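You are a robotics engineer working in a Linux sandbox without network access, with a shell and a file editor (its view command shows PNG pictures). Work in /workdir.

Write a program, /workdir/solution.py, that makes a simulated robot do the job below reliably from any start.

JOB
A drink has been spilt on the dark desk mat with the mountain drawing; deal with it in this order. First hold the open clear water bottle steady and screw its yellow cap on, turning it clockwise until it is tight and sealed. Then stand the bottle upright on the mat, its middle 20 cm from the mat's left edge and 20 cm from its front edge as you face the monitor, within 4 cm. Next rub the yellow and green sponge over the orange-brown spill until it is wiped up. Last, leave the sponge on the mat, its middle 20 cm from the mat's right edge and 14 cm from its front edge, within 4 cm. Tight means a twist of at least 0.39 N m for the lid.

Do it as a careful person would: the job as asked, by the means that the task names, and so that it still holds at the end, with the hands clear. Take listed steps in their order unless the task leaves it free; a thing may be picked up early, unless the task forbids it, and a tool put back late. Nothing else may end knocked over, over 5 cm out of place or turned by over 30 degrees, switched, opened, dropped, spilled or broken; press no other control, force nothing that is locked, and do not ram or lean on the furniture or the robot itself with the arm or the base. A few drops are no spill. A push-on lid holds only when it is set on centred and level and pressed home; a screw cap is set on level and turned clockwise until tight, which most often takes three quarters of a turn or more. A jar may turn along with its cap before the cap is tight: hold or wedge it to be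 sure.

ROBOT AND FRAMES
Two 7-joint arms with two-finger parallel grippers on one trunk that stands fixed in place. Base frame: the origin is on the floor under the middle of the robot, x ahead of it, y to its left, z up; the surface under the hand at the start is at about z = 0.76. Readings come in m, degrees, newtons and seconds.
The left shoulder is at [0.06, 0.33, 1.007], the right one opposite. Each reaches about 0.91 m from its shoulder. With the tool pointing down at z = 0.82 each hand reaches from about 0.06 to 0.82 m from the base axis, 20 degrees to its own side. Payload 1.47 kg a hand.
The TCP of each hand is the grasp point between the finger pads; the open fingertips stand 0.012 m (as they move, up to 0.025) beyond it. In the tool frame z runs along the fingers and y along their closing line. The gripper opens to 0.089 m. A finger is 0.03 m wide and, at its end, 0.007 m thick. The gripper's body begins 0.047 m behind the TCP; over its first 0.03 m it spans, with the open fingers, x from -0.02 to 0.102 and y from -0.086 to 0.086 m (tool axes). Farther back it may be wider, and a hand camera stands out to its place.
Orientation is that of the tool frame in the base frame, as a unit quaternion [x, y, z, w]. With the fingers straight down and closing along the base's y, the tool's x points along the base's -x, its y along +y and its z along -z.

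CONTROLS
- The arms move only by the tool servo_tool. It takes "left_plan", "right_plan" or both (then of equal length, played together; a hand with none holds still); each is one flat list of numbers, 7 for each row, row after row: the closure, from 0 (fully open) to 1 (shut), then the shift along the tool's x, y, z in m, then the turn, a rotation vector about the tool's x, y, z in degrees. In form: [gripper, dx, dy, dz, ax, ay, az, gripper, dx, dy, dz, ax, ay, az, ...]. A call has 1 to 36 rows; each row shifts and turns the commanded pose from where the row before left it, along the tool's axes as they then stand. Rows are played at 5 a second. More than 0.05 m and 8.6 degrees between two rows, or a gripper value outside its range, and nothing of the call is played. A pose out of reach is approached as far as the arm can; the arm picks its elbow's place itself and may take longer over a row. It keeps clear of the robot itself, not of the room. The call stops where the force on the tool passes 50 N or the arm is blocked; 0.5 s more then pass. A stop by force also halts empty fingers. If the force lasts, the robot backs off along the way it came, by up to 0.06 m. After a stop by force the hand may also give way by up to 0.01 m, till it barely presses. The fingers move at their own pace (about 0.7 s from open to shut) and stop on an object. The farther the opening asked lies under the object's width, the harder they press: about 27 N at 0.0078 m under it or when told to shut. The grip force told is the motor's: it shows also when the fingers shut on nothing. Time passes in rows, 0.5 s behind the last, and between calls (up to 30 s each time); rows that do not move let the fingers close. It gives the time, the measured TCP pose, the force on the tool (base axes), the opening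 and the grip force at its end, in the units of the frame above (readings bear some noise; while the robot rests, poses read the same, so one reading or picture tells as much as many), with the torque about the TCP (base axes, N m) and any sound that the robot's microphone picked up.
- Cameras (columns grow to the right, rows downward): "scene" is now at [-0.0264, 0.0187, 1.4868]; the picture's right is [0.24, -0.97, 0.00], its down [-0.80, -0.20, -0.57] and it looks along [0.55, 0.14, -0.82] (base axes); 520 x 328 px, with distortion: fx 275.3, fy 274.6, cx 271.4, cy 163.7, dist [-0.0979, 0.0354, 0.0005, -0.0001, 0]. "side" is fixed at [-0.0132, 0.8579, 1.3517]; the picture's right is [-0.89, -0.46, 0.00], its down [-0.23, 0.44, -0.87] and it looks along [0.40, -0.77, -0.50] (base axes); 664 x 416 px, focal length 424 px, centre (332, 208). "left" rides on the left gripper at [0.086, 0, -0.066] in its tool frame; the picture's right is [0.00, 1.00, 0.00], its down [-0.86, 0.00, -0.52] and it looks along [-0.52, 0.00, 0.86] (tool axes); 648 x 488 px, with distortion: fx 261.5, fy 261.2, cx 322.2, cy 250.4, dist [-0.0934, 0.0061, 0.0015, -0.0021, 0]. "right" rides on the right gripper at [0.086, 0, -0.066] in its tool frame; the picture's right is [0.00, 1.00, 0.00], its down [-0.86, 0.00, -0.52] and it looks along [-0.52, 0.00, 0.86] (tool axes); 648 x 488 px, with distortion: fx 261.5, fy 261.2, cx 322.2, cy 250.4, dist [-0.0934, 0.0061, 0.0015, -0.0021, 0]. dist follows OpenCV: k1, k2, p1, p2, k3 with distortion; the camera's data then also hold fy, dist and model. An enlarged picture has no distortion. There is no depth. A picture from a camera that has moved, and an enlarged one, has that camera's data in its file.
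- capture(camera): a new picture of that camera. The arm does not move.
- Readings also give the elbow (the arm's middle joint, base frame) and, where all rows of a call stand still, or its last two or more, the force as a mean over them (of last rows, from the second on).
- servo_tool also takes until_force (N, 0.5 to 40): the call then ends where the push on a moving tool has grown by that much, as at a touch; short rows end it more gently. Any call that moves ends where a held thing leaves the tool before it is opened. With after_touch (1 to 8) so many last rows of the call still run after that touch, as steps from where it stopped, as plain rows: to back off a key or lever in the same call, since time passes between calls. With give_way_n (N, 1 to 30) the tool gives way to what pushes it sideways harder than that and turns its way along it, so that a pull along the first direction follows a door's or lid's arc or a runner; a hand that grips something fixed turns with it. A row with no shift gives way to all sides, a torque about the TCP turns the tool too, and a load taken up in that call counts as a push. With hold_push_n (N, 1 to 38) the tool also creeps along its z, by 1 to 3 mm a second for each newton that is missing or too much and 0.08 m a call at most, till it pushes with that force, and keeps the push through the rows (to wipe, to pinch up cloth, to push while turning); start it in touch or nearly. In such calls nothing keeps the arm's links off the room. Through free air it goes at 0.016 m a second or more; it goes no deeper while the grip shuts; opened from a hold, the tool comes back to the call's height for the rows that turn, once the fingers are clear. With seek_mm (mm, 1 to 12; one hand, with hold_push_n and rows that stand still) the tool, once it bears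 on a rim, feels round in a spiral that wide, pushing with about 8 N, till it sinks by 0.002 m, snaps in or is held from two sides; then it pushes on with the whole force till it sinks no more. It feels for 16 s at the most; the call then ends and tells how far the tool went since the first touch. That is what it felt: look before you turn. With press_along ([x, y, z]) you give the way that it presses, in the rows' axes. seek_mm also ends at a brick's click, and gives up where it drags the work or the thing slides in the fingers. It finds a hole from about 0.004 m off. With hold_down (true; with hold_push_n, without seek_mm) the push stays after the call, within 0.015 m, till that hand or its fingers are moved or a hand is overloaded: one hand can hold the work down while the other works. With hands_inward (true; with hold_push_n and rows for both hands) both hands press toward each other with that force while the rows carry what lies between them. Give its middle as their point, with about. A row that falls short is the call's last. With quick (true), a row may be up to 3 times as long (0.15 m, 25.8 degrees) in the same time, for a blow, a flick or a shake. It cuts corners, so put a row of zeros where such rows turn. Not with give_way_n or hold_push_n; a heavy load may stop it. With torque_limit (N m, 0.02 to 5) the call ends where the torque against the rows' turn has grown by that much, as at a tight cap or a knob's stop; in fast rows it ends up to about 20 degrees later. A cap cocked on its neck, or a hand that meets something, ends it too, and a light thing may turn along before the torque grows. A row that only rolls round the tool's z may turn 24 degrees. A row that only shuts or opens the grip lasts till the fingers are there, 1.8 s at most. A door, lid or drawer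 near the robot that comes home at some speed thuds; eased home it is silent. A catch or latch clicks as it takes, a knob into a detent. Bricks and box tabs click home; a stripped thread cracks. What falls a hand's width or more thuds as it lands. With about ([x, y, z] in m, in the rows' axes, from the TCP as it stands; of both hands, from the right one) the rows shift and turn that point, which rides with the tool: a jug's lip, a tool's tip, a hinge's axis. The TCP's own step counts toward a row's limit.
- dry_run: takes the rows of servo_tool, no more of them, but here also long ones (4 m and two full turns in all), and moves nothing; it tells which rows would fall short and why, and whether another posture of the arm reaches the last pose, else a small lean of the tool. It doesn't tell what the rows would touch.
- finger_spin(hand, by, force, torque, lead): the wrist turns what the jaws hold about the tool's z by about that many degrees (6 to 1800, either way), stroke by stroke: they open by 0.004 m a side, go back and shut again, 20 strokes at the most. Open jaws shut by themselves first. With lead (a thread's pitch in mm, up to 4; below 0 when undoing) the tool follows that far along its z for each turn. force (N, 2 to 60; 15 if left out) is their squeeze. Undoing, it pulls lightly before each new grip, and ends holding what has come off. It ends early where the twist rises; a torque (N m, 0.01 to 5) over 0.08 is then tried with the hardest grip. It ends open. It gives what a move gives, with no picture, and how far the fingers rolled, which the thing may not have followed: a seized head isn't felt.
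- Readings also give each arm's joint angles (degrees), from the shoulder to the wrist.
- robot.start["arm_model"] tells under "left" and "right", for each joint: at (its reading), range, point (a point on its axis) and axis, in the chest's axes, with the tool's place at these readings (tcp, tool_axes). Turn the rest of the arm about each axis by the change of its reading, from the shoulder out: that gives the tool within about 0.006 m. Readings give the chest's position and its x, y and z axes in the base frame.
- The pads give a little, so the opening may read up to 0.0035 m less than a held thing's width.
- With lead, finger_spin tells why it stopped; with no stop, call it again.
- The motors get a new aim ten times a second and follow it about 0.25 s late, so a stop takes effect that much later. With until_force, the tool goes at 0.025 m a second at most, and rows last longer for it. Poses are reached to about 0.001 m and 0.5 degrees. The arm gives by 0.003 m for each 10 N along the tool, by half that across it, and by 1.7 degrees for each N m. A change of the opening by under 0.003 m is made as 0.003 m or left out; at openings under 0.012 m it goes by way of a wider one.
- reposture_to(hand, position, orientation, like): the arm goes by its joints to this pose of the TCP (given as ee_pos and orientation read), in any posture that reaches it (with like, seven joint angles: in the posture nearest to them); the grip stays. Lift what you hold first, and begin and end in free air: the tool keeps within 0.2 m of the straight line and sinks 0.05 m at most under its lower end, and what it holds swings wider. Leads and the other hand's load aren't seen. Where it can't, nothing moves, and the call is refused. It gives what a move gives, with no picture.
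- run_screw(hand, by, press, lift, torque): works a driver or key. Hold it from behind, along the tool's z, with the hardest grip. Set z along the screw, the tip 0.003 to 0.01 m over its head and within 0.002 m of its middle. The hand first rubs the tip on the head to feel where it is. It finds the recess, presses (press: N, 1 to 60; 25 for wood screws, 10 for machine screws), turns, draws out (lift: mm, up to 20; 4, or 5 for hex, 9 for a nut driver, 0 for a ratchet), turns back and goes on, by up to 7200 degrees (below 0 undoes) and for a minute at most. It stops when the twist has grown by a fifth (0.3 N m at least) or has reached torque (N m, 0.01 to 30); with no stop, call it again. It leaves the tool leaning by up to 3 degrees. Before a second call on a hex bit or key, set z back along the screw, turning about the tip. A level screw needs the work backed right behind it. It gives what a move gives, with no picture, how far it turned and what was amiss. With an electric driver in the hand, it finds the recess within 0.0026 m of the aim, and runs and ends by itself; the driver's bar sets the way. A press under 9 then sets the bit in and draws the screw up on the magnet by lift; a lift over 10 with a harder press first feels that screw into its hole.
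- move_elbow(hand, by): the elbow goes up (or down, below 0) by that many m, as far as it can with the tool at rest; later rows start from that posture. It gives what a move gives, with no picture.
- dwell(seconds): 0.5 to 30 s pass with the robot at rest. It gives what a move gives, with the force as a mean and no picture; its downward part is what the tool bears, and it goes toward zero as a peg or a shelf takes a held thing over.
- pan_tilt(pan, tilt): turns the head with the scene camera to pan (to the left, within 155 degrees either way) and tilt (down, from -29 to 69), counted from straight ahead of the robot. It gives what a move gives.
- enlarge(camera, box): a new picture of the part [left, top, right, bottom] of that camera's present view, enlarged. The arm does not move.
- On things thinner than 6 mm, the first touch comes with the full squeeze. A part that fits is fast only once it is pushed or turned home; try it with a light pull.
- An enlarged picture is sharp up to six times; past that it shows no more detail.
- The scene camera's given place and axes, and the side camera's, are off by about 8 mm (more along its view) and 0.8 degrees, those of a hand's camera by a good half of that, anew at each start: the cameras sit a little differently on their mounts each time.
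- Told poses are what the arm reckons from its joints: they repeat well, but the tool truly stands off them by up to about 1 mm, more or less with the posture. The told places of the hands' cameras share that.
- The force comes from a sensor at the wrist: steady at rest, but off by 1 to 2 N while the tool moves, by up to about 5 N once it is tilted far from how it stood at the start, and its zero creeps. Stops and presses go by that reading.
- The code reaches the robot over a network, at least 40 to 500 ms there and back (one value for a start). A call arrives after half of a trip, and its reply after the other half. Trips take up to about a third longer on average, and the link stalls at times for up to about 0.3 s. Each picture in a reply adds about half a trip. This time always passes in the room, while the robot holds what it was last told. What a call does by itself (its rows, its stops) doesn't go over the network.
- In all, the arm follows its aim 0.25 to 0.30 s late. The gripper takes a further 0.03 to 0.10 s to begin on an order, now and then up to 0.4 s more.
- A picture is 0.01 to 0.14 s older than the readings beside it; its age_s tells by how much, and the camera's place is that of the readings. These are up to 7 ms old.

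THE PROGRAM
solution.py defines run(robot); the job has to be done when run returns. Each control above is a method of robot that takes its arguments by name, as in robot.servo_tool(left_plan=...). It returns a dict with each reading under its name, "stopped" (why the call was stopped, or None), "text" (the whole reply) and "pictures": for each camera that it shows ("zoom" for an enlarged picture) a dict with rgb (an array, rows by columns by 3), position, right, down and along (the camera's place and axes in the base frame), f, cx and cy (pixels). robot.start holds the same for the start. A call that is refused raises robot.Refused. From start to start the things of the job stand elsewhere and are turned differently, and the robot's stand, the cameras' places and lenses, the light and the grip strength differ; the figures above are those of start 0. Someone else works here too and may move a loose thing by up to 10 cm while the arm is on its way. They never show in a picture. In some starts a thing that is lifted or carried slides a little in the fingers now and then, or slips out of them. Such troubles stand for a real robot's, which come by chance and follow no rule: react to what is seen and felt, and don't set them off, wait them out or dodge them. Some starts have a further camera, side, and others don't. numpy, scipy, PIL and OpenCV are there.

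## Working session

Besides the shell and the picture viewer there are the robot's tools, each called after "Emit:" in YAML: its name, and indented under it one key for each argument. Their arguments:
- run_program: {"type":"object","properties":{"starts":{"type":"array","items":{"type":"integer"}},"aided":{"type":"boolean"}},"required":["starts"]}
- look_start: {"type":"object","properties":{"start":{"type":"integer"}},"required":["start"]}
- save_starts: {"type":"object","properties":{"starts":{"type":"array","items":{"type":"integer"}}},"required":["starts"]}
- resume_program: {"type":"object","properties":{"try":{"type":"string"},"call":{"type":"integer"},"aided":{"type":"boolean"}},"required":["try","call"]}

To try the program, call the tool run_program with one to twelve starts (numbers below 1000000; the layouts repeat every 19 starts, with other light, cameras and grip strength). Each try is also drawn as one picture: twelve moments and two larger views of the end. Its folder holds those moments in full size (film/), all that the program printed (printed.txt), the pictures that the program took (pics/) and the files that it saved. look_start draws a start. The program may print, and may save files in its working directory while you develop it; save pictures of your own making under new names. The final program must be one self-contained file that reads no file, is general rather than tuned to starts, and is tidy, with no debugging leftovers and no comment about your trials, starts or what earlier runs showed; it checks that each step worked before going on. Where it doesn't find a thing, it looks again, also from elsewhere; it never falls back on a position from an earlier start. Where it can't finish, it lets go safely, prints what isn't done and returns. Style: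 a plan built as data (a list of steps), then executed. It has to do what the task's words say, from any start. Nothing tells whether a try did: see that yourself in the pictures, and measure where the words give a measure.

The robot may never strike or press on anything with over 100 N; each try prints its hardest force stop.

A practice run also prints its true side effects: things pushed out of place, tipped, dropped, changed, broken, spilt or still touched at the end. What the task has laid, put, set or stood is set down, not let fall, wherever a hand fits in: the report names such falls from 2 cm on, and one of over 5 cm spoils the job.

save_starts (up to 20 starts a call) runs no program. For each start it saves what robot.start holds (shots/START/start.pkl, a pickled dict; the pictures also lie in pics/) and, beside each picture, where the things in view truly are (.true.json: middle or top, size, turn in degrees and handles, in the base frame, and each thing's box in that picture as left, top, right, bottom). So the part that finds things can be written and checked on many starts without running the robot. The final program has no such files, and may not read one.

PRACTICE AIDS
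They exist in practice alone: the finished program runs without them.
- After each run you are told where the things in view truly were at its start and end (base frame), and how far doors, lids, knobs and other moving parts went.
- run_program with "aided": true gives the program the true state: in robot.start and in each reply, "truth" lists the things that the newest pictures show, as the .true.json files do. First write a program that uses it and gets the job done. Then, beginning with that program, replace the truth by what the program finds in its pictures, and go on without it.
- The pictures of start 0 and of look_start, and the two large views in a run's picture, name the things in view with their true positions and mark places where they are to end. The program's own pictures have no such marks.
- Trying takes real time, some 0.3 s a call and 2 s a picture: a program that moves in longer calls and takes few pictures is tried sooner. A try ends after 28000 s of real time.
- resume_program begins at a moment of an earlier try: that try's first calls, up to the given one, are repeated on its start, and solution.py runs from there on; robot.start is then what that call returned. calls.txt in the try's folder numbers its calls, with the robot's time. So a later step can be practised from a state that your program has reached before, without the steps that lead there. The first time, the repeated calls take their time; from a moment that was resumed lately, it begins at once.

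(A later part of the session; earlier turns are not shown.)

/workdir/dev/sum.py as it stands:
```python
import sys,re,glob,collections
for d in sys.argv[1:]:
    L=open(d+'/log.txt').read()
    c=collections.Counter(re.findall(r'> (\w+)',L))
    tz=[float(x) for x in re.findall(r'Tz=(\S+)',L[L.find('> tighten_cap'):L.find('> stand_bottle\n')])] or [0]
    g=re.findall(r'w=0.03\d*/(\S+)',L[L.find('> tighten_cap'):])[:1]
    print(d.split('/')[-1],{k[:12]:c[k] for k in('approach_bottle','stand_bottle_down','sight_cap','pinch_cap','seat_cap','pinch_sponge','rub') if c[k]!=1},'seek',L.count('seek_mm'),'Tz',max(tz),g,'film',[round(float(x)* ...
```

Emit:
run_program:
  starts: [100,101,102,103,104,105,112,113,114,115,116,117]

```text
start 100: the program ran to its end; ended at 249 s after 144 calls; force stops 0; side effects: none; picture: runs/014_start100/film.png
truly, at the start (base frame, m): water bottle middle [0.583, 0.101, 0.87], turned 96.0 degrees; desk mat top [0.47, 0.01, 0.763], turned -90.0 degrees; sponge middle [0.363, -0.175, 0.779]; headphone level knob middle [0.684, -0.216, 0.942], turned to 0.0 degrees (shut 0.0, open 270.0); lid middle [0.45, 0.15, 0.77], turned -90.0 degrees; desk mat middle [0.51, -0.005, 0.762], turned -90.0 degrees
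truly, at the end (base frame, m): water bottle middle [0.513, 0.243, 0.87], turned 108.0 degrees; desk mat top [0.47, 0.01, 0.763], turned -90.0 degrees; sponge middle [0.446, -0.256, 0.779]; lid middle [0.513, 0.243, 0.973], turned 26.0 degrees; headphone level knob middle [0.684, -0.216, 0.942], turned to 0.0 degrees (shut 0.0, open 270.0); headphone gain switch middle [0.685, -0.187, 0.94], turned to -0.0 degrees (shut 0.0, open 34.0); headphone amplifier power switch middle [0.685, -0.167, 0.94], turned to -0.0 degrees (shut 0.0, open 34.0); amplifier volume knob middle [0.691, 0.282, 0.902], turned to 0.0 degrees (shut 0.0, open 270.0); input button middle [0.691, -0.216, 0.898], slid to -0.0 (shut 0.0, open 0.002); amplifier gain switch middle [0.693, 0.328, 0.899], turned to -0.0 degrees (shut 0.0, open 34.0); amplifier power switch middle [0.693, 0.35, 0.899], turned to -0.0 degrees (shut 0.0, open 34.0)
truly, parts that move: headphone level knob turns from 0 (shut) to 270 (open) degrees: 0 at the start, 0 to 0 on the way, 0 at the end; amplifier volume knob turns from 0 (shut) to 270 (open) degrees: 0 at the start, 0 to 0 on the way, 0 at the end; amplifier gain switch turns from 0 (shut) to 34 (open) degrees: -0 at the start, -0 to -0 on the way, -0 at the end; amplifier power switch turns from 0 (shut) to 34 (open) degrees: -0 at the start, -0 to -0 on the way, -0 at the end; headphone gain switch turns from 0 (shut) to 34 (open) degrees: -0 at the start, -0 to -0 on the way, -0 at the end; headphone amplifier power switch turns from 0 (shut) to 34 (open) degrees: -0 at the start, -0 to -0 on the way, -0 at the end; input button slides from 0 (shut) to 2 (open) mm: -0 at the start, -0 to -0 on the way, -0 at the end; watch puck turns from 0 (shut) to 88 (open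) degrees: 0 at the start, 0 to 0 on the way, 0 at the end
Done: find the mat and the things on it.
Done: hold the bottle steady.
Done: set the cap on the bottle.
Done: screw the cap tight.
Done: stand the bottle at its place.
Done: wipe up the spill.
Done: leave the sponge at its place.
Done: check that all has stayed in place.

start 101: the program ran to its end; ended at 287 s after 148 calls; force stops 0; side effects: none; picture: runs/014_start101/film.png
truly, at the start (base frame, m): water bottle middle [0.53, 0.102, 0.87], turned -163.0 degrees; desk mat top [0.47, 0.01, 0.763], turned -90.0 degrees; sponge middle [0.548, -0.218, 0.779]; lid middle [0.45, 0.15, 0.77], turned -90.0 degrees; headphone level knob middle [0.684, -0.216, 0.942], turned to 0.0 degrees (shut 0.0, open 270.0); amplifier volume knob middle [0.691, 0.282, 0.902], turned to 0.0 degrees (shut 0.0, open 270.0); computer power button middle [0.689, -0.335, 0.979], slid to -0.0 (shut 0.0, open 0.002); monitor screen middle [0.789, 0.08, 1.184], turned to -0.0 degrees (shut 0.0, open 14.0)
truly, at the end (base frame, m): water bottle middle [0.515, 0.241, 0.87], turned -154.0 degrees; desk mat top [0.47, 0.01, 0.763], turned -90.0 degrees; sponge middle [0.451, -0.257, 0.779]; lid middle [0.515, 0.241, 0.973], turned 20.0 degrees; headphone level knob middle [0.684, -0.216, 0.942], turned to 0.0 degrees (shut 0.0, open 270.0); amplifier volume knob middle [0.691, 0.282, 0.902], turned to 0.0 degrees (shut 0.0, open 270.0); input button middle [0.691, -0.216, 0.898], slid to -0.0 (shut 0.0, open 0.002); amplifier gain switch middle [0.693, 0.328, 0.899], turned to -0.0 degrees (shut 0.0, open 34.0); amplifier power switch middle [0.693, 0.35, 0.899], turned to -0.0 degrees (shut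 0.0, open 34.0)
truly, parts that move: headphone level knob turns from 0 (shut) to 270 (open) degrees: 0 at the start, 0 to 0 on the way, 0 at the end; amplifier volume knob turns from 0 (shut) to 270 (open) degrees: 0 at the start, 0 to 0 on the way, 0 at the end; computer power button slides from 0 (shut) to 2 (open) mm: -0 at the start, -0 to -0 on the way, -0 at the end; monitor screen turns from 0 (shut) to 14 (open) degrees: -0 at the start, -0 to -0 on the way, -0 at the end; amplifier gain switch turns from 0 (shut) to 34 (open) degrees: -0 at the start, -0 to -0 on the way, -0 at the end; amplifier power switch turns from 0 (shut) to 34 (open) degrees: -0 at the start, -0 to -0 on the way, -0 at the end; headphone amplifier power switch turns from 0 (shut) to 34 (open) degrees: -0 at the start, -0 to -0 on the way, -0 at the end; input button slides from 0 (shut) to 2 (open) mm: -0 at the start, -0 to -0 on the way, -0 at the end
Done: find the mat and the things on it.
Done: hold the bottle steady.
Done: set the cap on the bottle.
Done: screw the cap tight.
Done: stand the bottle at its place.
Done: wipe up the spill.
Done: leave the sponge at its place.
Done: check that all has stayed in place.

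start 102: the program ran to its end; ended at 292 s after 146 calls; force stops 0; side effects: none; picture: runs/014_start102/film.png
truly, at the start (base frame, m): water bottle middle [0.474, 0.146, 0.87], turned 12.0 degrees; desk mat top [0.42, 0.01, 0.763], turned -90.0 degrees; sponge middle [0.403, -0.173, 0.779]; amplifier volume knob middle [0.641, 0.282, 0.902], turned to 0.0 degrees (shut 0.0, open 270.0); monitor screen middle [0.739, 0.08, 1.184], turned to -0.0 degrees (shut 0.0, open 14.0); headphone level knob middle [0.634, -0.216, 0.942], turned to 0.0 degrees (shut 0.0, open 270.0); amplifier valve middle [0.72, 0.246, 0.966], turned -90.0 degrees; computer power button middle [0.639, -0.335, 0.979], slid to -0.0 (shut 0.0, open 0.002); lid middle [0.4, 0.15, 0.77], turned -90.0 degrees; valve amplifier middle [0.727, 0.308, 0.906], turned -90.0 degrees; headphone amplifier middle [0.72, -0.187, 0.94], turned -90.0 degrees; portable drive middle [0.732, 0.178, 0.895], turned -90.0 degrees
truly, at the end (base frame, m): water bottle middle [0.464, 0.248, 0.87], turned 19.0 degrees; desk mat top [0.42, 0.01, 0.763], turned -90.0 degrees; sponge middle [0.396, -0.248, 0.779]; lid middle [0.464, 0.248, 0.973], turned 26.0 degrees; headphone level knob middle [0.634, -0.216, 0.942], turned to 0.0 degrees (shut 0.0, open 270.0); headphone gain switch middle [0.635, -0.187, 0.94], turned to -0.0 degrees (shut 0.0, open 34.0); headphone amplifier power switch middle [0.635, -0.167, 0.94], turned to -0.0 degrees (shut 0.0, open 34.0); amplifier volume knob middle [0.641, 0.282, 0.902], turned to 0.0 degrees (shut 0.0, open 270.0); input button middle [0.641, -0.216, 0.898], slid to -0.0 (shut 0.0, open 0.002); amplifier gain switch middle [0.643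, 0.328, 0.899], turned to -0.0 degrees (shut 0.0, open 34.0); amplifier power switch middle [0.643, 0.35, 0.899], turned to -0.0 degrees (shut 0.0, open 34.0); monitor screen middle [0.739, 0.08, 1.184], turned to -0.0 degrees (shut 0.0, open 14.0); amplifier valve middle [0.72, 0.246, 0.966], turned -90.0 degrees; headphone amplifier middle [0.72, -0.187, 0.94], turned -90.0 degrees; watch puck middle [0.595, -0.276, 0.793], turned to 0.0 degrees (shut 0.0, open 88.0); audio converter middle [0.721, -0.183, 0.897], turned -90.0 degrees
truly, parts that move: amplifier volume knob turns from 0 (shut) to 270 (open) degrees: 0 at the start, 0 to 0 on the way, 0 at the end; monitor screen turns from 0 (shut) to 14 (open) degrees: -0 at the start, -0 to -0 on the way, -0 at the end; headphone level knob turns from 0 (shut) to 270 (open) degrees: 0 at the start, 0 to 0 on the way, 0 at the end; computer power button slides from 0 (shut) to 2 (open) mm: -0 at the start, -0 to -0 on the way, -0 at the end; watch puck turns from 0 (shut) to 88 (open) degrees: 0 at the start, 0 to 0 on the way, 0 at the end; amplifier gain switch turns from 0 (shut) to 34 (open) degrees: -0 at the start, -0 to -0 on the way, -0 at the end; amplifier power switch turns from 0 (shut) to 34 (open) degrees: -0 at the start, -0 to -0 on the way, -0 at the end; headphone gain switch turns from 0 (shut) to 34 (open) degrees: -0 at the start, -0 to -0 on the way, -0 at the end
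Done: find the mat and the things on it.
Done: hold the bottle steady.
Done: set the cap on the bottle.
Done: screw the cap tight.
Done: stand the bottle at its place.
Done: wipe up the spill.
Done: leave the sponge at its place.
Done: check that all has stayed in place.

start 103: the program ran to its end; ended at 279 s after 130 calls; force stops 0; side effects: none; picture: runs/014_start103/film.png
truly, at the start (base frame, m): water bottle middle [0.556, 0.071, 0.87], turned -112.0 degrees; desk mat top [0.42, 0.01, 0.763], turned -90.0 degrees; sponge middle [0.37, -0.248, 0.779]; headphone level knob middle [0.634, -0.216, 0.942], turned to 0.0 degrees (shut 0.0, open 270.0); monitor screen middle [0.739, 0.08, 1.184], turned to -0.0 degrees (shut 0.0, open 14.0); headphone amplifier middle [0.72, -0.187, 0.94], turned -90.0 degrees; lid middle [0.4, 0.15, 0.77], turned -90.0 degrees; amplifier volume knob middle [0.641, 0.282, 0.902], turned to 0.0 degrees (shut 0.0, open 270.0); desk mat middle [0.46, -0.005, 0.762], turned -90.0 degrees; amplifier valve middle [0.72, 0.246, 0.966], turned -90.0 degrees; audio converter middle [0.721, -0.183, 0.897], turned -90.0 degrees; watch puck middle [0.595, -0.276, 0.793], turned to 0.0 degrees (shut 0.0, open 88.0)
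truly, at the end (base frame, m): water bottle middle [0.454, 0.243, 0.87], turned -95.0 degrees; desk mat top [0.42, 0.01, 0.763], turned -90.0 degrees; sponge middle [0.4, -0.258, 0.779]; lid middle [0.454, 0.243, 0.973], turned 28.0 degrees; headphone level knob middle [0.634, -0.216, 0.942], turned to 0.0 degrees (shut 0.0, open 270.0); headphone gain switch middle [0.635, -0.187, 0.94], turned to -0.0 degrees (shut 0.0, open 34.0); headphone amplifier power switch middle [0.635, -0.167, 0.94], turned to -0.0 degrees (shut 0.0, open 34.0); input button middle [0.641, -0.216, 0.898], slid to -0.0 (shut 0.0, open 0.002); amplifier volume knob middle [0.641, 0.282, 0.902], turned to 0.0 degrees (shut 0.0, open 270.0); amplifier gain switch middle [0.643, 0.328, 0.899], turned to -0.0 degrees (shut 0.0, open 34.0); amplifier power switch middle [0.643, 0.35, 0.899], turned to -0.0 degrees (shut 0.0, open 34.0); monitor screen middle [0.739, 0.08, 1.184], turned to -0.0 degrees (shut 0.0, open 14.0); amplifier valve middle [0.72, 0.246, 0.966], turned -90.0 degrees; headphone amplifier middle [0.72, -0.187, 0.94], turned -90.0 degrees; watch puck middle [0.595, -0.276, 0.793], turned to 0.0 degrees (shut 0.0, open 88.0); audio converter middle [0.721, -0.183, 0.897], turned -90.0 degrees
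truly, parts that move: headphone level knob turns from 0 (shut) to 270 (open) degrees: 0 at the start, 0 to 0 on the way, 0 at the end; monitor screen turns from 0 (shut) to 14 (open) degrees: -0 at the start, -0 to -0 on the way, -0 at the end; amplifier volume knob turns from 0 (shut) to 270 (open) degrees: 0 at the start, 0 to 0 on the way, 0 at the end; watch puck turns from 0 (shut) to 88 (open) degrees: 0 at the start, 0 to 0 on the way, 0 at the end; amplifier gain switch turns from 0 (shut) to 34 (open) degrees: -0 at the start, -0 to -0 on the way, -0 at the end; amplifier power switch turns from 0 (shut) to 34 (open) degrees: -0 at the start, -0 to -0 on the way, -0 at the end; headphone amplifier power switch turns from 0 (shut) to 34 (open) degrees: -0 at the start, -0 to -0 on the way, -0 at the end; input button slides from 0 (shut) to 2 (open) mm: -0 at the start, -0 to -0 on the way, -0 at the end
Done: find the mat and the things on it.
Done: hold the bottle steady.
Done: set the cap on the bottle.
Done: screw the cap tight.
Done: stand the bottle at its place.
Done: wipe up the spill.
Done: leave the sponge at its place.
Done: check that all has stayed in place.

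start 104: the program ran to its end; ended at 241 s after 133 calls; force stops 0; side effects: none; picture: runs/014_start104/film.png
truly, at the start (base frame, m): water bottle middle [0.554, 0.042, 0.87], turned -109.0 degrees; desk mat top [0.42, 0.01, 0.763], turned -90.0 degrees; sponge middle [0.293, -0.093, 0.779]; headphone level knob middle [0.634, -0.216, 0.942], turned to 0.0 degrees (shut 0.0, open 270.0); lid middle [0.4, 0.15, 0.77], turned -90.0 degrees; computer power button middle [0.639, -0.335, 0.979], slid to -0.0 (shut 0.0, open 0.002); amplifier volume knob middle [0.641, 0.282, 0.902], turned to 0.0 degrees (shut 0.0, open 270.0); monitor screen middle [0.739, 0.08, 1.184], turned to -0.0 degrees (shut 0.0, open 14.0); amplifier valve middle [0.72, 0.246, 0.966], turned -90.0 degrees; headphone amplifier middle [0.72, -0.187, 0.94], turned -90.0 degrees; desk mat middle [0.46, -0.005, 0.762], turned -90.0 degrees; portable drive middle [0.732, 0.178, 0.895], turned -90.0 degrees; audio converter middle [0.721, -0.183, 0.897], turned -90.0 degrees; remote control middle [0.678, 0.194, 0.826], turned -90.0 degrees
truly, at the end (base frame, m): water bottle middle [0.459, 0.254, 0.87], turned -90.0 degrees; desk mat top [0.42, 0.01, 0.763], turned -90.0 degrees; sponge middle [0.393, -0.25, 0.779]; lid middle [0.459, 0.254, 0.973], turned 27.0 degrees; headphone level knob middle [0.634, -0.216, 0.942], turned to 0.0 degrees (shut 0.0, open 270.0); headphone gain switch middle [0.635, -0.187, 0.94], turned to -0.0 degrees (shut 0.0, open 34.0); headphone amplifier power switch middle [0.635, -0.167, 0.94], turned to -0.0 degrees (shut 0.0, open 34.0); amplifier volume knob middle [0.641, 0.282, 0.902], turned to 0.0 degrees (shut 0.0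, open 270.0); input button middle [0.641, -0.216, 0.898], slid to -0.0 (shut 0.0, open 0.002); amplifier gain switch middle [0.643, 0.328, 0.899], turned to -0.0 degrees (shut 0.0, open 34.0); amplifier power switch middle [0.643, 0.35, 0.899], turned to -0.0 degrees (shut 0.0, open 34.0); monitor screen middle [0.739, 0.08, 1.184], turned to -0.0 degrees (shut 0.0, open 14.0); amplifier valve middle [0.72, 0.246, 0.966], turned -90.0 degrees; headphone amplifier middle [0.72, -0.187, 0.94], turned -90.0 degrees; watch puck middle [0.595, -0.276, 0.793], turned to 0.0 degrees (shut 0.0, open 88.0)
truly, parts that move: headphone level knob turns from 0 (shut) to 270 (open) degrees: 0 at the start, 0 to 0 on the way, 0 at the end; computer power button slides from 0 (shut) to 2 (open) mm: -0 at the start, -0 to -0 on the way, -0 at the end; amplifier volume knob turns from 0 (shut) to 270 (open) degrees: 0 at the start, 0 to 0 on the way, 0 at the end; monitor screen turns from 0 (shut) to 14 (open) degrees: -0 at the start, -0 to -0 on the way, -0 at the end; watch puck turns from 0 (shut) to 88 (open) degrees: 0 at the start, 0 to 0 on the way, 0 at the end; amplifier gain switch turns from 0 (shut) to 34 (open) degrees: -0 at the start, -0 to -0 on the way, -0 at the end; amplifier power switch turns from 0 (shut) to 34 (open) degrees: -0 at the start, -0 to -0 on the way, -0 at the end; headphone gain switch turns from 0 (shut) to 34 (open) degrees: -0 at the start, -0 to -0 on the way, -0 at the end
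Done: find the mat and the things on it.
Done: hold the bottle steady.
Done: set the cap on the bottle.
Done: screw the cap tight.
Done: stand the bottle at its place.
Done: wipe up the spill.
Done: leave the sponge at its place.
Done: check that all has stayed in place.

start 105: the program ran to its end; ended at 335 s after 165 calls; force stops 0; side effects: none; picture: runs/014_start105/film.png
truly, at the start (base frame, m): water bottle middle [0.558, 0.117, 0.87], turned 50.0 degrees; desk mat top [0.42, 0.01, 0.763], turned -90.0 degrees; sponge middle [0.554, -0.1, 0.779]; headphone level knob middle [0.634, -0.216, 0.942], turned to 0.0 degrees (shut 0.0, open 270.0); monitor screen middle [0.739, 0.08, 1.184], turned to -0.0 degrees (shut 0.0, open 14.0); computer power button middle [0.639, -0.335, 0.979], slid to -0.0 (shut 0.0, open 0.002); lid middle [0.4, 0.15, 0.77], turned -90.0 degrees; monitor power button middle [0.741, -0.246, 1.046], slid to -0.0 (shut 0.0, open 0.002); amplifier volume knob middle [0.641, 0.282, 0.902], turned to 0.0 degrees (shut 0.0, open 270.0); headphone amplifier middle [0.72, -0.187, 0.94], turned -90.0 degrees; desk mat middle [0.46, -0.005, 0.762], turned -90.0 degrees; amplifier valve middle [0.72, 0.246, 0.966], turned -90.0 degrees; audio converter middle [0.721, -0.183, 0.897], turned -90.0 degrees
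truly, at the end (base frame, m): water bottle middle [0.459, 0.25, 0.87], turned 64.0 degrees; desk mat top [0.42, 0.01, 0.763], turned -90.0 degrees; sponge middle [0.392, -0.253, 0.779]; lid middle [0.459, 0.25, 0.973], turned 28.0 degrees; computer power button middle [0.639, -0.335, 0.979], slid to -0.0 (shut 0.0, open 0.002); headphone level knob middle [0.634, -0.216, 0.942], turned to 0.0 degrees (shut 0.0, open 270.0); headphone gain switch middle [0.635, -0.187, 0.94], turned to -0.0 degrees (shut 0.0, open 34.0); headphone amplifier power switch middle [0.635, -0.167, 0.94], turned to -0.0 degrees (shut 0.0, open 34.0); amplifier volume knob middle [0.641, 0.282, 0.902], turned to 0.0 degrees (shut 0.0, open 270.0); input button middle [0.641, -0.216, 0.898], slid to -0.0 (shut 0.0, open 0.002); amplifier gain switch middle [0.643, 0.328, 0.899], turned to -0.0 degrees (shut 0.0, open 34.0); monitor power button middle [0.741, -0.246, 1.046], slid to -0.0 (shut 0.0, open 0.002); monitor screen middle [0.739, 0.08, 1.184], turned to -0.0 degrees (shut 0.0, open 14.0); amplifier valve middle [0.72, 0.246, 0.966], turned -90.0 degrees; headphone amplifier middle [0.72, -0.187, 0.94], turned -90.0 degrees; watch puck middle [0.595, -0.276, 0.793], turned to 0.0 degrees (shut 0.0, open 88.0)
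truly, parts that move: headphone level knob turns from 0 (shut) to 270 (open) degrees: 0 at the start, 0 to 0 on the way, 0 at the end; monitor screen turns from 0 (shut) to 14 (open) degrees: -0 at the start, -0 to -0 on the way, -0 at the end; computer power button slides from 0 (shut) to 2 (open) mm: -0 at the start, -0 to -0 on the way, -0 at the end; monitor power button slides from 0 (shut) to 2 (open) mm: -0 at the start, -0 to -0 on the way, -0 at the end; amplifier volume knob turns from 0 (shut) to 270 (open) degrees: 0 at the start, 0 to 0 on the way, 0 at the end; watch puck turns from 0 (shut) to 88 (open) degrees: 0 at the start, 0 to 0 on the way, 0 at the end; amplifier gain switch turns from 0 (shut) to 34 (open) degrees: -0 at the start, -0 to -0 on the way, -0 at the end; headphone gain switch turns from 0 (shut) to 34 (open) degrees: -0 at the start, -0 to -0 on the way, -0 at the end
Done: find the mat and the things on it.
Done: hold the bottle steady.
Done: set the cap on the bottle.
Done: screw the cap tight.
Done: stand the bottle at its place.
Done: wipe up the spill.
Done: leave the sponge at its place.
Done: check that all has stayed in place.

start 112: the program ran to its end; ended at 240 s after 134 calls; force stops 0; side effects: none; picture: runs/014_start112/film.png
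truly, at the start (base frame, m): water bottle middle [0.465, 0.046, 0.87], turned 87.0 degrees; desk mat top [0.37, 0.01, 0.763], turned -90.0 degrees; sponge middle [0.294, -0.25, 0.779]; headphone level knob middle [0.584, -0.216, 0.942], turned to 0.0 degrees (shut 0.0, open 270.0); computer power button middle [0.589, -0.335, 0.979], slid to -0.0 (shut 0.0, open 0.002); monitor screen middle [0.689, 0.08, 1.184], turned to -0.0 degrees (shut 0.0, open 14.0); monitor power button middle [0.691, -0.246, 1.046], slid to -0.0 (shut 0.0, open 0.002); headphone amplifier middle [0.67, -0.187, 0.94], turned -90.0 degrees; audio converter middle [0.671, -0.183, 0.897], turned -90.0 degrees; desk mat middle [0.41, -0.005, 0.762], turned -90.0 degrees; amplifier volume knob middle [0.591, 0.282, 0.902], turned to 0.0 degrees (shut 0.0, open 270.0); watch puck middle [0.545, -0.276, 0.793], turned to 0.0 degrees (shut 0.0, open 88.0); amplifier valve middle [0.67, 0.246, 0.966], turned -90.0 degrees; remote control middle [0.628, -0.054, 0.826], turned -90.0 degrees; lid middle [0.35, 0.15, 0.77], turned -90.0 degrees; organiser tray middle [0.646, -0.046, 0.825], turned -90.0 degrees
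truly, at the end (base frame, m): water bottle middle [0.4, 0.24, 0.87], turned 102.0 degrees; desk mat top [0.37, 0.01, 0.763], turned -90.0 degrees; sponge middle [0.346, -0.251, 0.779]; lid middle [0.4, 0.24, 0.973], turned 25.0 degrees; headphone level knob middle [0.584, -0.216, 0.942], turned to 0.0 degrees (shut 0.0, open 270.0); headphone gain switch middle [0.585, -0.187, 0.94], turned to -0.0 degrees (shut 0.0, open 34.0); headphone amplifier power switch middle [0.585, -0.167, 0.94], turned to -0.0 degrees (shut 0.0, open 34.0); amplifier volume knob middle [0.591, 0.282, 0.902], turned to 0.0 degrees (shut 0.0, open 270.0); monitor power button middle [0.691, -0.246, 1.046], slid to -0.0 (shut 0.0, open 0.002); input button middle [0.591, -0.216, 0.898], slid to -0.0 (shut 0.0, open 0.002); monitor screen middle [0.689, 0.08, 1.184], turned to -0.0 degrees (shut 0.0, open 14.0); amplifier gain switch middle [0.593, 0.328, 0.899], turned to -0.0 degrees (shut 0.0, open 34.0); amplifier valve middle [0.67, 0.246, 0.966], turned -90.0 degrees; headphone amplifier middle [0.67, -0.187, 0.94], turned -90.0 degrees; audio converter middle [0.671, -0.183, 0.897], turned -90.0 degrees; watch puck middle [0.545, -0.276, 0.793], turned to 0.0 degrees (shut 0.0, open 88.0)
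truly, parts that move: headphone level knob turns from 0 (shut) to 270 (open) degrees: 0 at the start, 0 to 0 on the way, 0 at the end; computer power button slides from 0 (shut) to 2 (open) mm: -0 at the start, -0 to -0 on the way, -0 at the end; monitor screen turns from 0 (shut) to 14 (open) degrees: -0 at the start, -0 to -0 on the way, -0 at the end; monitor power button slides from 0 (shut) to 2 (open) mm: -0 at the start, -0 to -0 on the way, -0 at the end; amplifier volume knob turns from 0 (shut) to 270 (open) degrees: 0 at the start, 0 to 0 on the way, 0 at the end; watch puck turns from 0 (shut) to 88 (open) degrees: 0 at the start, 0 to 0 on the way, 0 at the end; amplifier gain switch turns from 0 (shut) to 34 (open) degrees: -0 at the start, -0 to -0 on the way, -0 at the end; headphone gain switch turns from 0 (shut) to 34 (open) degrees: -0 at the start, -0 to -0 on the way, -0 at the end
Done: find the mat and the things on it.
Done: hold the bottle steady.
Done: set the cap on the bottle.
Done: screw the cap tight.
Done: stand the bottle at its place.
Done: wipe up the spill.
Done: leave the sponge at its place.
Done: check that all has stayed in place.

start 113: the program ran to its end; ended at 351 s after 156 calls; force stops 0; side effects: none; picture: runs/014_start113/film.png
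truly, at the start (base frame, m): water bottle middle [0.47, 0.158, 0.87], turned -6.0 degrees; desk mat top [0.42, 0.01, 0.763], turned -90.0 degrees; sponge middle [0.435, -0.185, 0.779]; lid middle [0.4, 0.15, 0.77], turned -90.0 degrees; headphone level knob middle [0.634, -0.216, 0.942], turned to 0.0 degrees (shut 0.0, open 270.0); amplifier volume knob middle [0.641, 0.282, 0.902], turned to 0.0 degrees (shut 0.0, open 270.0); monitor screen middle [0.739, 0.08, 1.184], turned to -0.0 degrees (shut 0.0, open 14.0); computer power button middle [0.639, -0.335, 0.979], slid to -0.0 (shut 0.0, open 0.002); input button middle [0.641, -0.216, 0.898], slid to -0.0 (shut 0.0, open 0.002); amplifier valve middle [0.72, 0.246, 0.966], turned -90.0 degrees; monitor power button middle [0.741, -0.246, 1.046], slid to -0.0 (shut 0.0, open 0.002); desk mat middle [0.46, -0.005, 0.762], turned -90.0 degrees; headphone amplifier middle [0.72, -0.187, 0.94], turned -90.0 degrees; portable drive middle [0.732, 0.178, 0.895], turned -90.0 degrees; remote control middle [0.678, 0.194, 0.826], turned -90.0 degrees
truly, at the end (base frame, m): water bottle middle [0.463, 0.247, 0.87], turned 4.0 degrees; desk mat top [0.42, 0.01, 0.763], turned -90.0 degrees; sponge middle [0.394, -0.25, 0.779]; lid middle [0.463, 0.247, 0.973], turned 25.0 degrees; computer power button middle [0.639, -0.335, 0.979], slid to -0.0 (shut 0.0, open 0.002); headphone level knob middle [0.634, -0.216, 0.942], turned to 0.0 degrees (shut 0.0, open 270.0); headphone gain switch middle [0.635, -0.187, 0.94], turned to -0.0 degrees (shut 0.0, open 34.0); headphone amplifier power switch middle [0.635, -0.167, 0.94], turned to -0.0 degrees (shut 0.0, open 34.0); input button middle [0.641, -0.216, 0.898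], slid to -0.0 (shut 0.0, open 0.002); amplifier volume knob middle [0.641, 0.282, 0.902], turned to 0.0 degrees (shut 0.0, open 270.0); monitor power button middle [0.741, -0.246, 1.046], slid to -0.0 (shut 0.0, open 0.002); amplifier gain switch middle [0.643, 0.328, 0.899], turned to -0.0 degrees (shut 0.0, open 34.0); monitor screen middle [0.739, 0.08, 1.184], turned to -0.0 degrees (shut 0.0, open 14.0); amplifier valve middle [0.72, 0.246, 0.966], turned -90.0 degrees; headphone amplifier middle [0.72, -0.187, 0.94], turned -90.0 degrees; watch puck middle [0.595, -0.276, 0.793], turned to 0.0 degrees (shut 0.0, open 88.0)
truly, parts that move: headphone level knob turns from 0 (shut) to 270 (open) degrees: 0 at the start, 0 to 0 on the way, 0 at the end; amplifier volume knob turns from 0 (shut) to 270 (open) degrees: 0 at the start, 0 to 0 on the way, 0 at the end; monitor screen turns from 0 (shut) to 14 (open) degrees: -0 at the start, -0 to -0 on the way, -0 at the end; computer power button slides from 0 (shut) to 2 (open) mm: -0 at the start, -0 to -0 on the way, -0 at the end; input button slides from 0 (shut) to 2 (open) mm: -0 at the start, -0 to -0 on the way, -0 at the end; monitor power button slides from 0 (shut) to 2 (open) mm: -0 at the start, -0 to -0 on the way, -0 at the end; watch puck turns from 0 (shut) to 88 (open) degrees: 0 at the start, 0 to 0 on the way, 0 at the end; amplifier gain switch turns from 0 (shut) to 34 (open) degrees: -0 at the start, -0 to -0 on the way, -0 at the end
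Done: find the mat and the things on it.
Done: hold the bottle steady.
Done: set the cap on the bottle.
Done: screw the cap tight.
Done: stand the bottle at its place.
Done: wipe up the spill.
Done: leave the sponge at its place.
Done: check that all has stayed in place.

start 114: the program ran to its end; ended at 251 s after 133 calls; force stops 0; side effects: none; picture: runs/014_start114/film.png
truly, at the start (base frame, m): water bottle middle [0.504, 0.156, 0.87], turned -102.0 degrees; desk mat top [0.37, 0.06, 0.763], turned -90.0 degrees; sponge middle [0.493, 0.006, 0.779]; headphone level knob middle [0.584, -0.166, 0.942], turned to 0.0 degrees (shut 0.0, open 270.0); computer power button middle [0.589, -0.285, 0.979], slid to -0.0 (shut 0.0, open 0.002); amplifier volume knob middle [0.591, 0.332, 0.902], turned to 0.0 degrees (shut 0.0, open 270.0); input button middle [0.591, -0.166, 0.898], slid to -0.0 (shut 0.0, open 0.002); amplifier valve middle [0.67, 0.296, 0.966], turned -90.0 degrees; headphone amplifier middle [0.67, -0.137, 0.94], turned -90.0 degrees; lid middle [0.35, 0.2, 0.77], turned -90.0 degrees; monitor screen middle [0.689, 0.13, 1.184], turned to -0.0 degrees (shut 0.0, open 14.0); audio converter middle [0.671, -0.133, 0.897], turned -90.0 degrees; valve amplifier middle [0.677, 0.358, 0.906], turned -90.0 degrees; portable drive middle [0.682, 0.228, 0.895], turned -90.0 degrees; remote control middle [0.628, 0.244, 0.826], turned -90.0 degrees; watch puck middle [0.545, -0.226, 0.793], turned to 0.0 degrees (shut 0.0, open 88.0)
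truly, at the end (base frame, m): water bottle middle [0.409, 0.29, 0.87], turned -89.0 degrees; desk mat top [0.37, 0.06, 0.763], turned -90.0 degrees; sponge middle [0.356, -0.21, 0.779]; lid middle [0.409, 0.29, 0.973], turned 29.0 degrees; computer power button middle [0.589, -0.285, 0.979], slid to -0.0 (shut 0.0, open 0.002); headphone level knob middle [0.584, -0.166, 0.942], turned to 0.0 degrees (shut 0.0, open 270.0); headphone gain switch middle [0.585, -0.137, 0.94], turned to -0.0 degrees (shut 0.0, open 34.0); headphone amplifier power switch middle [0.585, -0.117, 0.94], turned to -0.0 degrees (shut 0.0, open 34.0); monitor screen middle [0.689, 0.13, 1.184], turned to -0.0 degrees (shut 0.0, open 14.0); input button middle [0.591, -0.166, 0.898], slid to -0.0 (shut 0.0, open 0.002); amplifier volume knob middle [0.591, 0.332, 0.902], turned to 0.0 degrees (shut 0.0, open 270.0); amplifier valve middle [0.67, 0.296, 0.966], turned -90.0 degrees; headphone amplifier middle [0.67, -0.137, 0.94], turned -90.0 degrees; mini computer middle [0.686, -0.347, 0.961], turned -91.0 degrees; watch puck middle [0.545, -0.226, 0.793], turned to 0.0 degrees (shut 0.0, open 88.0); portable drive middle [0.682, 0.228, 0.895], turned -90.0 degrees
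truly, parts that move: headphone level knob turns from 0 (shut) to 270 (open) degrees: 0 at the start, 0 to 0 on the way, 0 at the end; computer power button slides from 0 (shut) to 2 (open) mm: -0 at the start, -0 to -0 on the way, -0 at the end; amplifier volume knob turns from 0 (shut) to 270 (open) degrees: 0 at the start, 0 to 0 on the way, 0 at the end; input button slides from 0 (shut) to 2 (open) mm: -0 at the start, -0 to -0 on the way, -0 at the end; monitor screen turns from 0 (shut) to 14 (open) degrees: -0 at the start, -0 to -0 on the way, -0 at the end; watch puck turns from 0 (shut) to 88 (open) degrees: 0 at the start, 0 to 0 on the way, 0 at the end; headphone gain switch turns from 0 (shut) to 34 (open) degrees: -0 at the start, -0 to -0 on the way, -0 at the end; headphone amplifier power switch turns from 0 (shut) to 34 (open) degrees: -0 at the start, -0 to -0 on the way, -0 at the end
Done: find the mat and the things on it.
Done: hold the bottle steady.
Done: set the cap on the bottle.
Done: screw the cap tight.
Done: stand the bottle at its place.
Done: wipe up the spill.
Done: leave the sponge at its place.
Done: check that all has stayed in place.

start 115: the program ran to its end; ended at 300 s after 150 calls; force stops 0; side effects: none; picture: runs/014_start115/film.png
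truly, at the start (base frame, m): water bottle middle [0.508, 0.071, 0.87], turned 53.0 degrees; desk mat top [0.37, -0.04, 0.763], turned -90.0 degrees; sponge middle [0.348, -0.234, 0.779]; amplifier volume knob middle [0.591, 0.232, 0.902], turned to 0.0 degrees (shut 0.0, open 270.0); headphone level knob middle [0.584, -0.266, 0.942], turned to 0.0 degrees (shut 0.0, open 270.0); monitor screen middle [0.689, 0.03, 1.184], turned to -0.0 degrees (shut 0.0, open 14.0); amplifier valve middle [0.67, 0.196, 0.966], turned -90.0 degrees; lid middle [0.35, 0.1, 0.77], turned -90.0 degrees; computer power button middle [0.589, -0.385, 0.979], slid to -0.0 (shut 0.0, open 0.002); input button middle [0.591, -0.266, 0.898], slid to -0.0 (shut 0.0, open 0.002); portable drive middle [0.682, 0.128, 0.895], turned -90.0 degrees; remote control middle [0.628, 0.144, 0.826], turned -90.0 degrees; valve amplifier middle [0.677, 0.258, 0.906], turned -90.0 degrees; headphone amplifier middle [0.67, -0.237, 0.94], turned -90.0 degrees; desk mat middle [0.41, -0.055, 0.762], turned -90.0 degrees; monitor turntable middle [0.747, 0.022, 1.011], turned to 0.0 degrees (shut 0.0, open 6.0)
truly, at the end (base frame, m): water bottle middle [0.417, 0.194, 0.87], turned 66.0 degrees; desk mat top [0.37, -0.04, 0.763], turned -90.0 degrees; sponge middle [0.359, -0.303, 0.779]; lid middle [0.417, 0.194, 0.973], turned 29.0 degrees; headphone level knob middle [0.584, -0.266, 0.942], turned to 0.0 degrees (shut 0.0, open 270.0); headphone gain switch middle [0.585, -0.237, 0.94], turned to -0.0 degrees (shut 0.0, open 34.0); headphone amplifier power switch middle [0.585, -0.217, 0.94], turned to -0.0 degrees (shut 0.0, open 34.0); amplifier volume knob middle [0.591, 0.232, 0.902],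 turned to 0.0 degrees (shut 0.0, open 270.0); input button middle [0.591, -0.266, 0.898], slid to -0.0 (shut 0.0, open 0.002); amplifier gain switch middle [0.593, 0.278, 0.899], turned to -0.0 degrees (shut 0.0, open 34.0); amplifier power switch middle [0.593, 0.3, 0.899], turned to -0.0 degrees (shut 0.0, open 34.0); amplifier valve middle [0.67, 0.196, 0.966], turned -90.0 degrees; headphone amplifier middle [0.67, -0.237, 0.94], turned -90.0 degrees; monitor screen middle [0.689, 0.03, 1.184], turned to -0.0 degrees (shut 0.0, open 14.0); audio converter middle [0.671, -0.233, 0.897], turned -90.0 degrees; valve amplifier middle [0.677, 0.258, 0.906], turned -90.0 degrees
truly, parts that move: amplifier volume knob turns from 0 (shut) to 270 (open) degrees: 0 at the start, 0 to 0 on the way, 0 at the end; headphone level knob turns from 0 (shut) to 270 (open) degrees: 0 at the start, 0 to 0 on the way, 0 at the end; monitor screen turns from 0 (shut) to 14 (open) degrees: -0 at the start, -0 to -0 on the way, -0 at the end; computer power button slides from 0 (shut) to 2 (open) mm: -0 at the start, -0 to -0 on the way, -0 at the end; input button slides from 0 (shut) to 2 (open) mm: -0 at the start, -0 to -0 on the way, -0 at the end; monitor turntable turns from 0 (shut) to 6 (open) degrees: 0 at the start, 0 to 0 on the way, 0 at the end; watch puck turns from 0 (shut) to 88 (open) degrees: 0 at the start, 0 to 0 on the way, 0 at the end; amplifier gain switch turns from 0 (shut) to 34 (open) degrees: -0 at the start, -0 to -0 on the way, -0 at the end
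Done: find the mat and the things on it.
Done: hold the bottle steady.
Done: set the cap on the bottle.
Done: screw the cap tight.
Done: stand the bottle at its place.
Done: wipe up the spill.
Done: leave the sponge at its place.
Done: check that all has stayed in place.

start 116: the program ran to its end; ended at 284 s after 148 calls; force stops 0; side effects: none; picture: runs/014_start116/film.png
truly, at the start (base frame, m): water bottle middle [0.405, 0.116, 0.87], turned -141.0 degrees; desk mat top [0.47, 0.06, 0.763], turned -90.0 degrees; sponge middle [0.598, -0.075, 0.779]; headphone level knob middle [0.684, -0.166, 0.942], turned to 0.0 degrees (shut 0.0, open 270.0); lid middle [0.45, 0.2, 0.77], turned -90.0 degrees; computer power button middle [0.689, -0.285, 0.979], slid to -0.0 (shut 0.0, open 0.002); desk mat middle [0.511, 0.045, 0.762], turned -90.0 degrees; monitor screen middle [0.789, 0.13, 1.184], turned to -0.0 degrees (shut 0.0, open 14.0); amplifier volume knob middle [0.691, 0.332, 0.902], turned to 0.0 degrees (shut 0.0, open 270.0)
truly, at the end (base frame, m): water bottle middle [0.515, 0.285, 0.87], turned -142.0 degrees; desk mat top [0.47, 0.06, 0.763], turned -90.0 degrees; sponge middle [0.449, -0.209, 0.779]; lid middle [0.515, 0.285, 0.973], turned -6.0 degrees; headphone level knob middle [0.684, -0.166, 0.942], turned to 0.0 degrees (shut 0.0, open 270.0); input button middle [0.691, -0.166, 0.898], slid to -0.0 (shut 0.0, open 0.002); amplifier volume knob middle [0.691, 0.332, 0.902], turned to 0.0 degrees (shut 0.0, open 270.0); monitor screen middle [0.789, 0.13, 1.184], turned to -0.0 degrees (shut 0.0, open 14.0)
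truly, parts that move: headphone level knob turns from 0 (shut) to 270 (open) degrees: 0 at the start, 0 to 0 on the way, 0 at the end; computer power button slides from 0 (shut) to 2 (open) mm: -0 at the start, -0 to -0 on the way, -0 at the end; monitor screen turns from 0 (shut) to 14 (open) degrees: -0 at the start, -0 to -0 on the way, -0 at the end; amplifier volume knob turns from 0 (shut) to 270 (open) degrees: 0 at the start, 0 to 0 on the way, 0 at the end; input button slides from 0 (shut) to 2 (open) mm: -0 at the start, -0 to -0 on the way, -0 at the end; watch puck turns from 0 (shut) to 88 (open) degrees: 0 at the start, 0 to 0 on the way, 0 at the end; amplifier gain switch turns from 0 (shut) to 34 (open) degrees: -0 at the start, -0 to -0 on the way, -0 at the end; headphone gain switch turns from 0 (shut) to 34 (open) degrees: -0 at the start, -0 to -0 on the way, -0 at the end
Done: find the mat and the things on it.
Done: hold the bottle steady.
Done: set the cap on the bottle.
Done: screw the cap tight.
Done: stand the bottle at its place.
Done: wipe up the spill.
Done: leave the sponge at its place.
Done: check that all has stayed in place.

start 117: the program ran to its end; ended at 251 s after 147 calls; force stops 0; side effects: none; picture: runs/014_start117/film.png
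truly, at the start (base frame, m): water bottle middle [0.433, 0.185, 0.87], turned -99.0 degrees; desk mat top [0.37, 0.06, 0.763], turned -90.0 degrees; sponge middle [0.429, -0.23, 0.779]; headphone level knob middle [0.584, -0.166, 0.942], turned to 0.0 degrees (shut 0.0, open 270.0); computer power button middle [0.589, -0.285, 0.979], slid to -0.0 (shut 0.0, open 0.002); amplifier volume knob middle [0.591, 0.332, 0.902], turned to 0.0 degrees (shut 0.0, open 270.0); headphone amplifier middle [0.67, -0.137, 0.94], turned -90.0 degrees; amplifier valve middle [0.67, 0.296, 0.966], turned -90.0 degrees; monitor screen middle [0.689, 0.13, 1.184], turned to -0.0 degrees (shut 0.0, open 14.0); audio converter middle [0.671, -0.133, 0.897], turned -90.0 degrees; lid middle [0.35, 0.2, 0.77], turned -90.0 degrees; desk mat middle [0.411, 0.045, 0.762], turned -90.0 degrees; watch puck middle [0.545, -0.226, 0.793], turned to 0.0 degrees (shut 0.0, open 88.0); remote control middle [0.628, -0.004, 0.826], turned -90.0 degrees; valve amplifier middle [0.677, 0.358, 0.906], turned -90.0 degrees; portable drive middle [0.682, 0.228, 0.895], turned -90.0 degrees
truly, at the end (base frame, m): water bottle middle [0.402, 0.294, 0.87], turned -92.0 degrees; desk mat top [0.37, 0.06, 0.763], turned -90.0 degrees; sponge middle [0.35, -0.21, 0.779]; lid middle [0.402, 0.294, 0.973], turned 23.0 degrees; computer power button middle [0.589, -0.285, 0.979], slid to -0.0 (shut 0.0, open 0.002); headphone level knob middle [0.584, -0.166, 0.942], turned to 0.0 degrees (shut 0.0, open 270.0); headphone gain switch middle [0.585, -0.137, 0.94], turned to -0.0 degrees (shut 0.0, open 34.0); headphone amplifier power switch middle [0.585, -0.117, 0.94], turned to -0.0 degrees (shut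 0.0, open 34.0); monitor screen middle [0.689, 0.13, 1.184], turned to -0.0 degrees (shut 0.0, open 14.0); input button middle [0.591, -0.166, 0.898], slid to -0.0 (shut 0.0, open 0.002); amplifier volume knob middle [0.591, 0.332, 0.902], turned to 0.0 degrees (shut 0.0, open 270.0); amplifier valve middle [0.67, 0.296, 0.966], turned -90.0 degrees; headphone amplifier middle [0.67, -0.137, 0.94], turned -90.0 degrees; mini computer middle [0.686, -0.347, 0.961], turned -91.0 degrees; watch puck middle [0.545, -0.226, 0.793], turned to 0.0 degrees (shut 0.0, open 88.0); audio converter middle [0.671, -0.133, 0.897], turned -90.0 degrees
truly, parts that move: headphone level knob turns from 0 (shut) to 270 (open) degrees: 0 at the start, 0 to 0 on the way, 0 at the end; computer power button slides from 0 (shut) to 2 (open) mm: -0 at the start, -0 to -0 on the way, -0 at the end; amplifier volume knob turns from 0 (shut) to 270 (open) degrees: 0 at the start, 0 to 0 on the way, 0 at the end; monitor screen turns from 0 (shut) to 14 (open) degrees: -0 at the start, -0 to -0 on the way, -0 at the end; watch puck turns from 0 (shut) to 88 (open) degrees: 0 at the start, 0 to 0 on the way, 0 at the end; monitor turntable turns from 0 (shut) to 6 (open) degrees: 0 at the start, 0 to 0 on the way, 0 at the end; headphone gain switch turns from 0 (shut) to 34 (open) degrees: -0 at the start, -0 to -0 on the way, -0 at the end; headphone amplifier power switch turns from 0 (shut) to 34 (open) degrees: -0 at the start, -0 to -0 on the way, -0 at the end
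Done: find the mat and the things on it.
Done: hold the bottle steady.
Done: set the cap on the bottle.
Done: screw the cap tight.
Done: stand the bottle at its place.
Done: wipe up the spill.
Done: leave the sponge at its place.
Done: check that all has stayed in place.
```

```bash
cd /workdir; python3 dev/sum.py runs/014_* | cut -c1-420; grep -c "heard\|left the tool" runs/014_*/log.txt | tr '\n' ' '
```

```text
014_start100 {'stand_bottle': 2} seek 0 Tz 0.51 ['26.2'] film [0] None [('see_sponge', 2)] T 0 set()
014_start101 {'stand_bottle': 2} seek 0 Tz 0.5 ['26.4'] film [0] None [('see_sponge', 2)] T 0 set()
014_start102 {'stand_bottle': 2} seek 0 Tz 0.54 ['26.0'] film [0] None [('see_sponge', 2)] T 0 set()
014_start103 {} seek 0 Tz 0.52 ['26.3'] film [0] None [('see_sponge', 2)] T 0 set()
014_start104 {} seek 0 Tz 0.58 ['26.6'] film [0] None [('see_sponge', 1)] T 0 set()
014_start105 {'stand_bottle': 2, 'pinch_sponge': 2} seek 0 Tz 0.55 ['28.1'] film [0] None [('see_sponge', 2)] T 0 set()
014_start112 {} seek 0 Tz 0.52 ['26.2'] film [0] None [('see_sponge', 1)] T 0 set()
014_start113 {'stand_bottle': 2} seek 1 Tz 0.62 ['1.7'] film [0] None [('see_sponge', 4)] T 0 {'the left tool went since the first touch: [, , ]'}
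014_start114 {} seek 0 Tz 0.52 ['26.4'] film [0] None [('see_sponge', 2)] T 0 set()
014_start115 {'stand_bottle': 2} seek 1 Tz 0.6 ['25.9'] film [3523, 0] None [('see_sponge', 1)] T 0 {'the left tool went since the first touch: [, -, ]'}
014_start116 {'stand_bottle': 2} seek 0 Tz 0.54 ['26.3'] film [0] None [('see_sponge', 1)] T 0 set()
014_start117 {'stand_bottle': 2} seek 0 Tz 0.51 ['26.2'] film [2] None [('see_sponge', 2)] T 0 set()
runs/014_start100/log.txt:0 runs/014_start101/log.txt:0 runs/014_start102/log.txt:0 runs/014_start103/log.txt:0 runs/014_start104/log.txt:0 runs/014_start105/log.txt:0 runs/014_start112/log.txt:0 runs/014_start113/log.txt:0 runs/014_start114/log.txt:0 runs/014_start115/log.txt:0 runs/014_start116/log.txt:0 runs/014_start117/log.txt:0 
```

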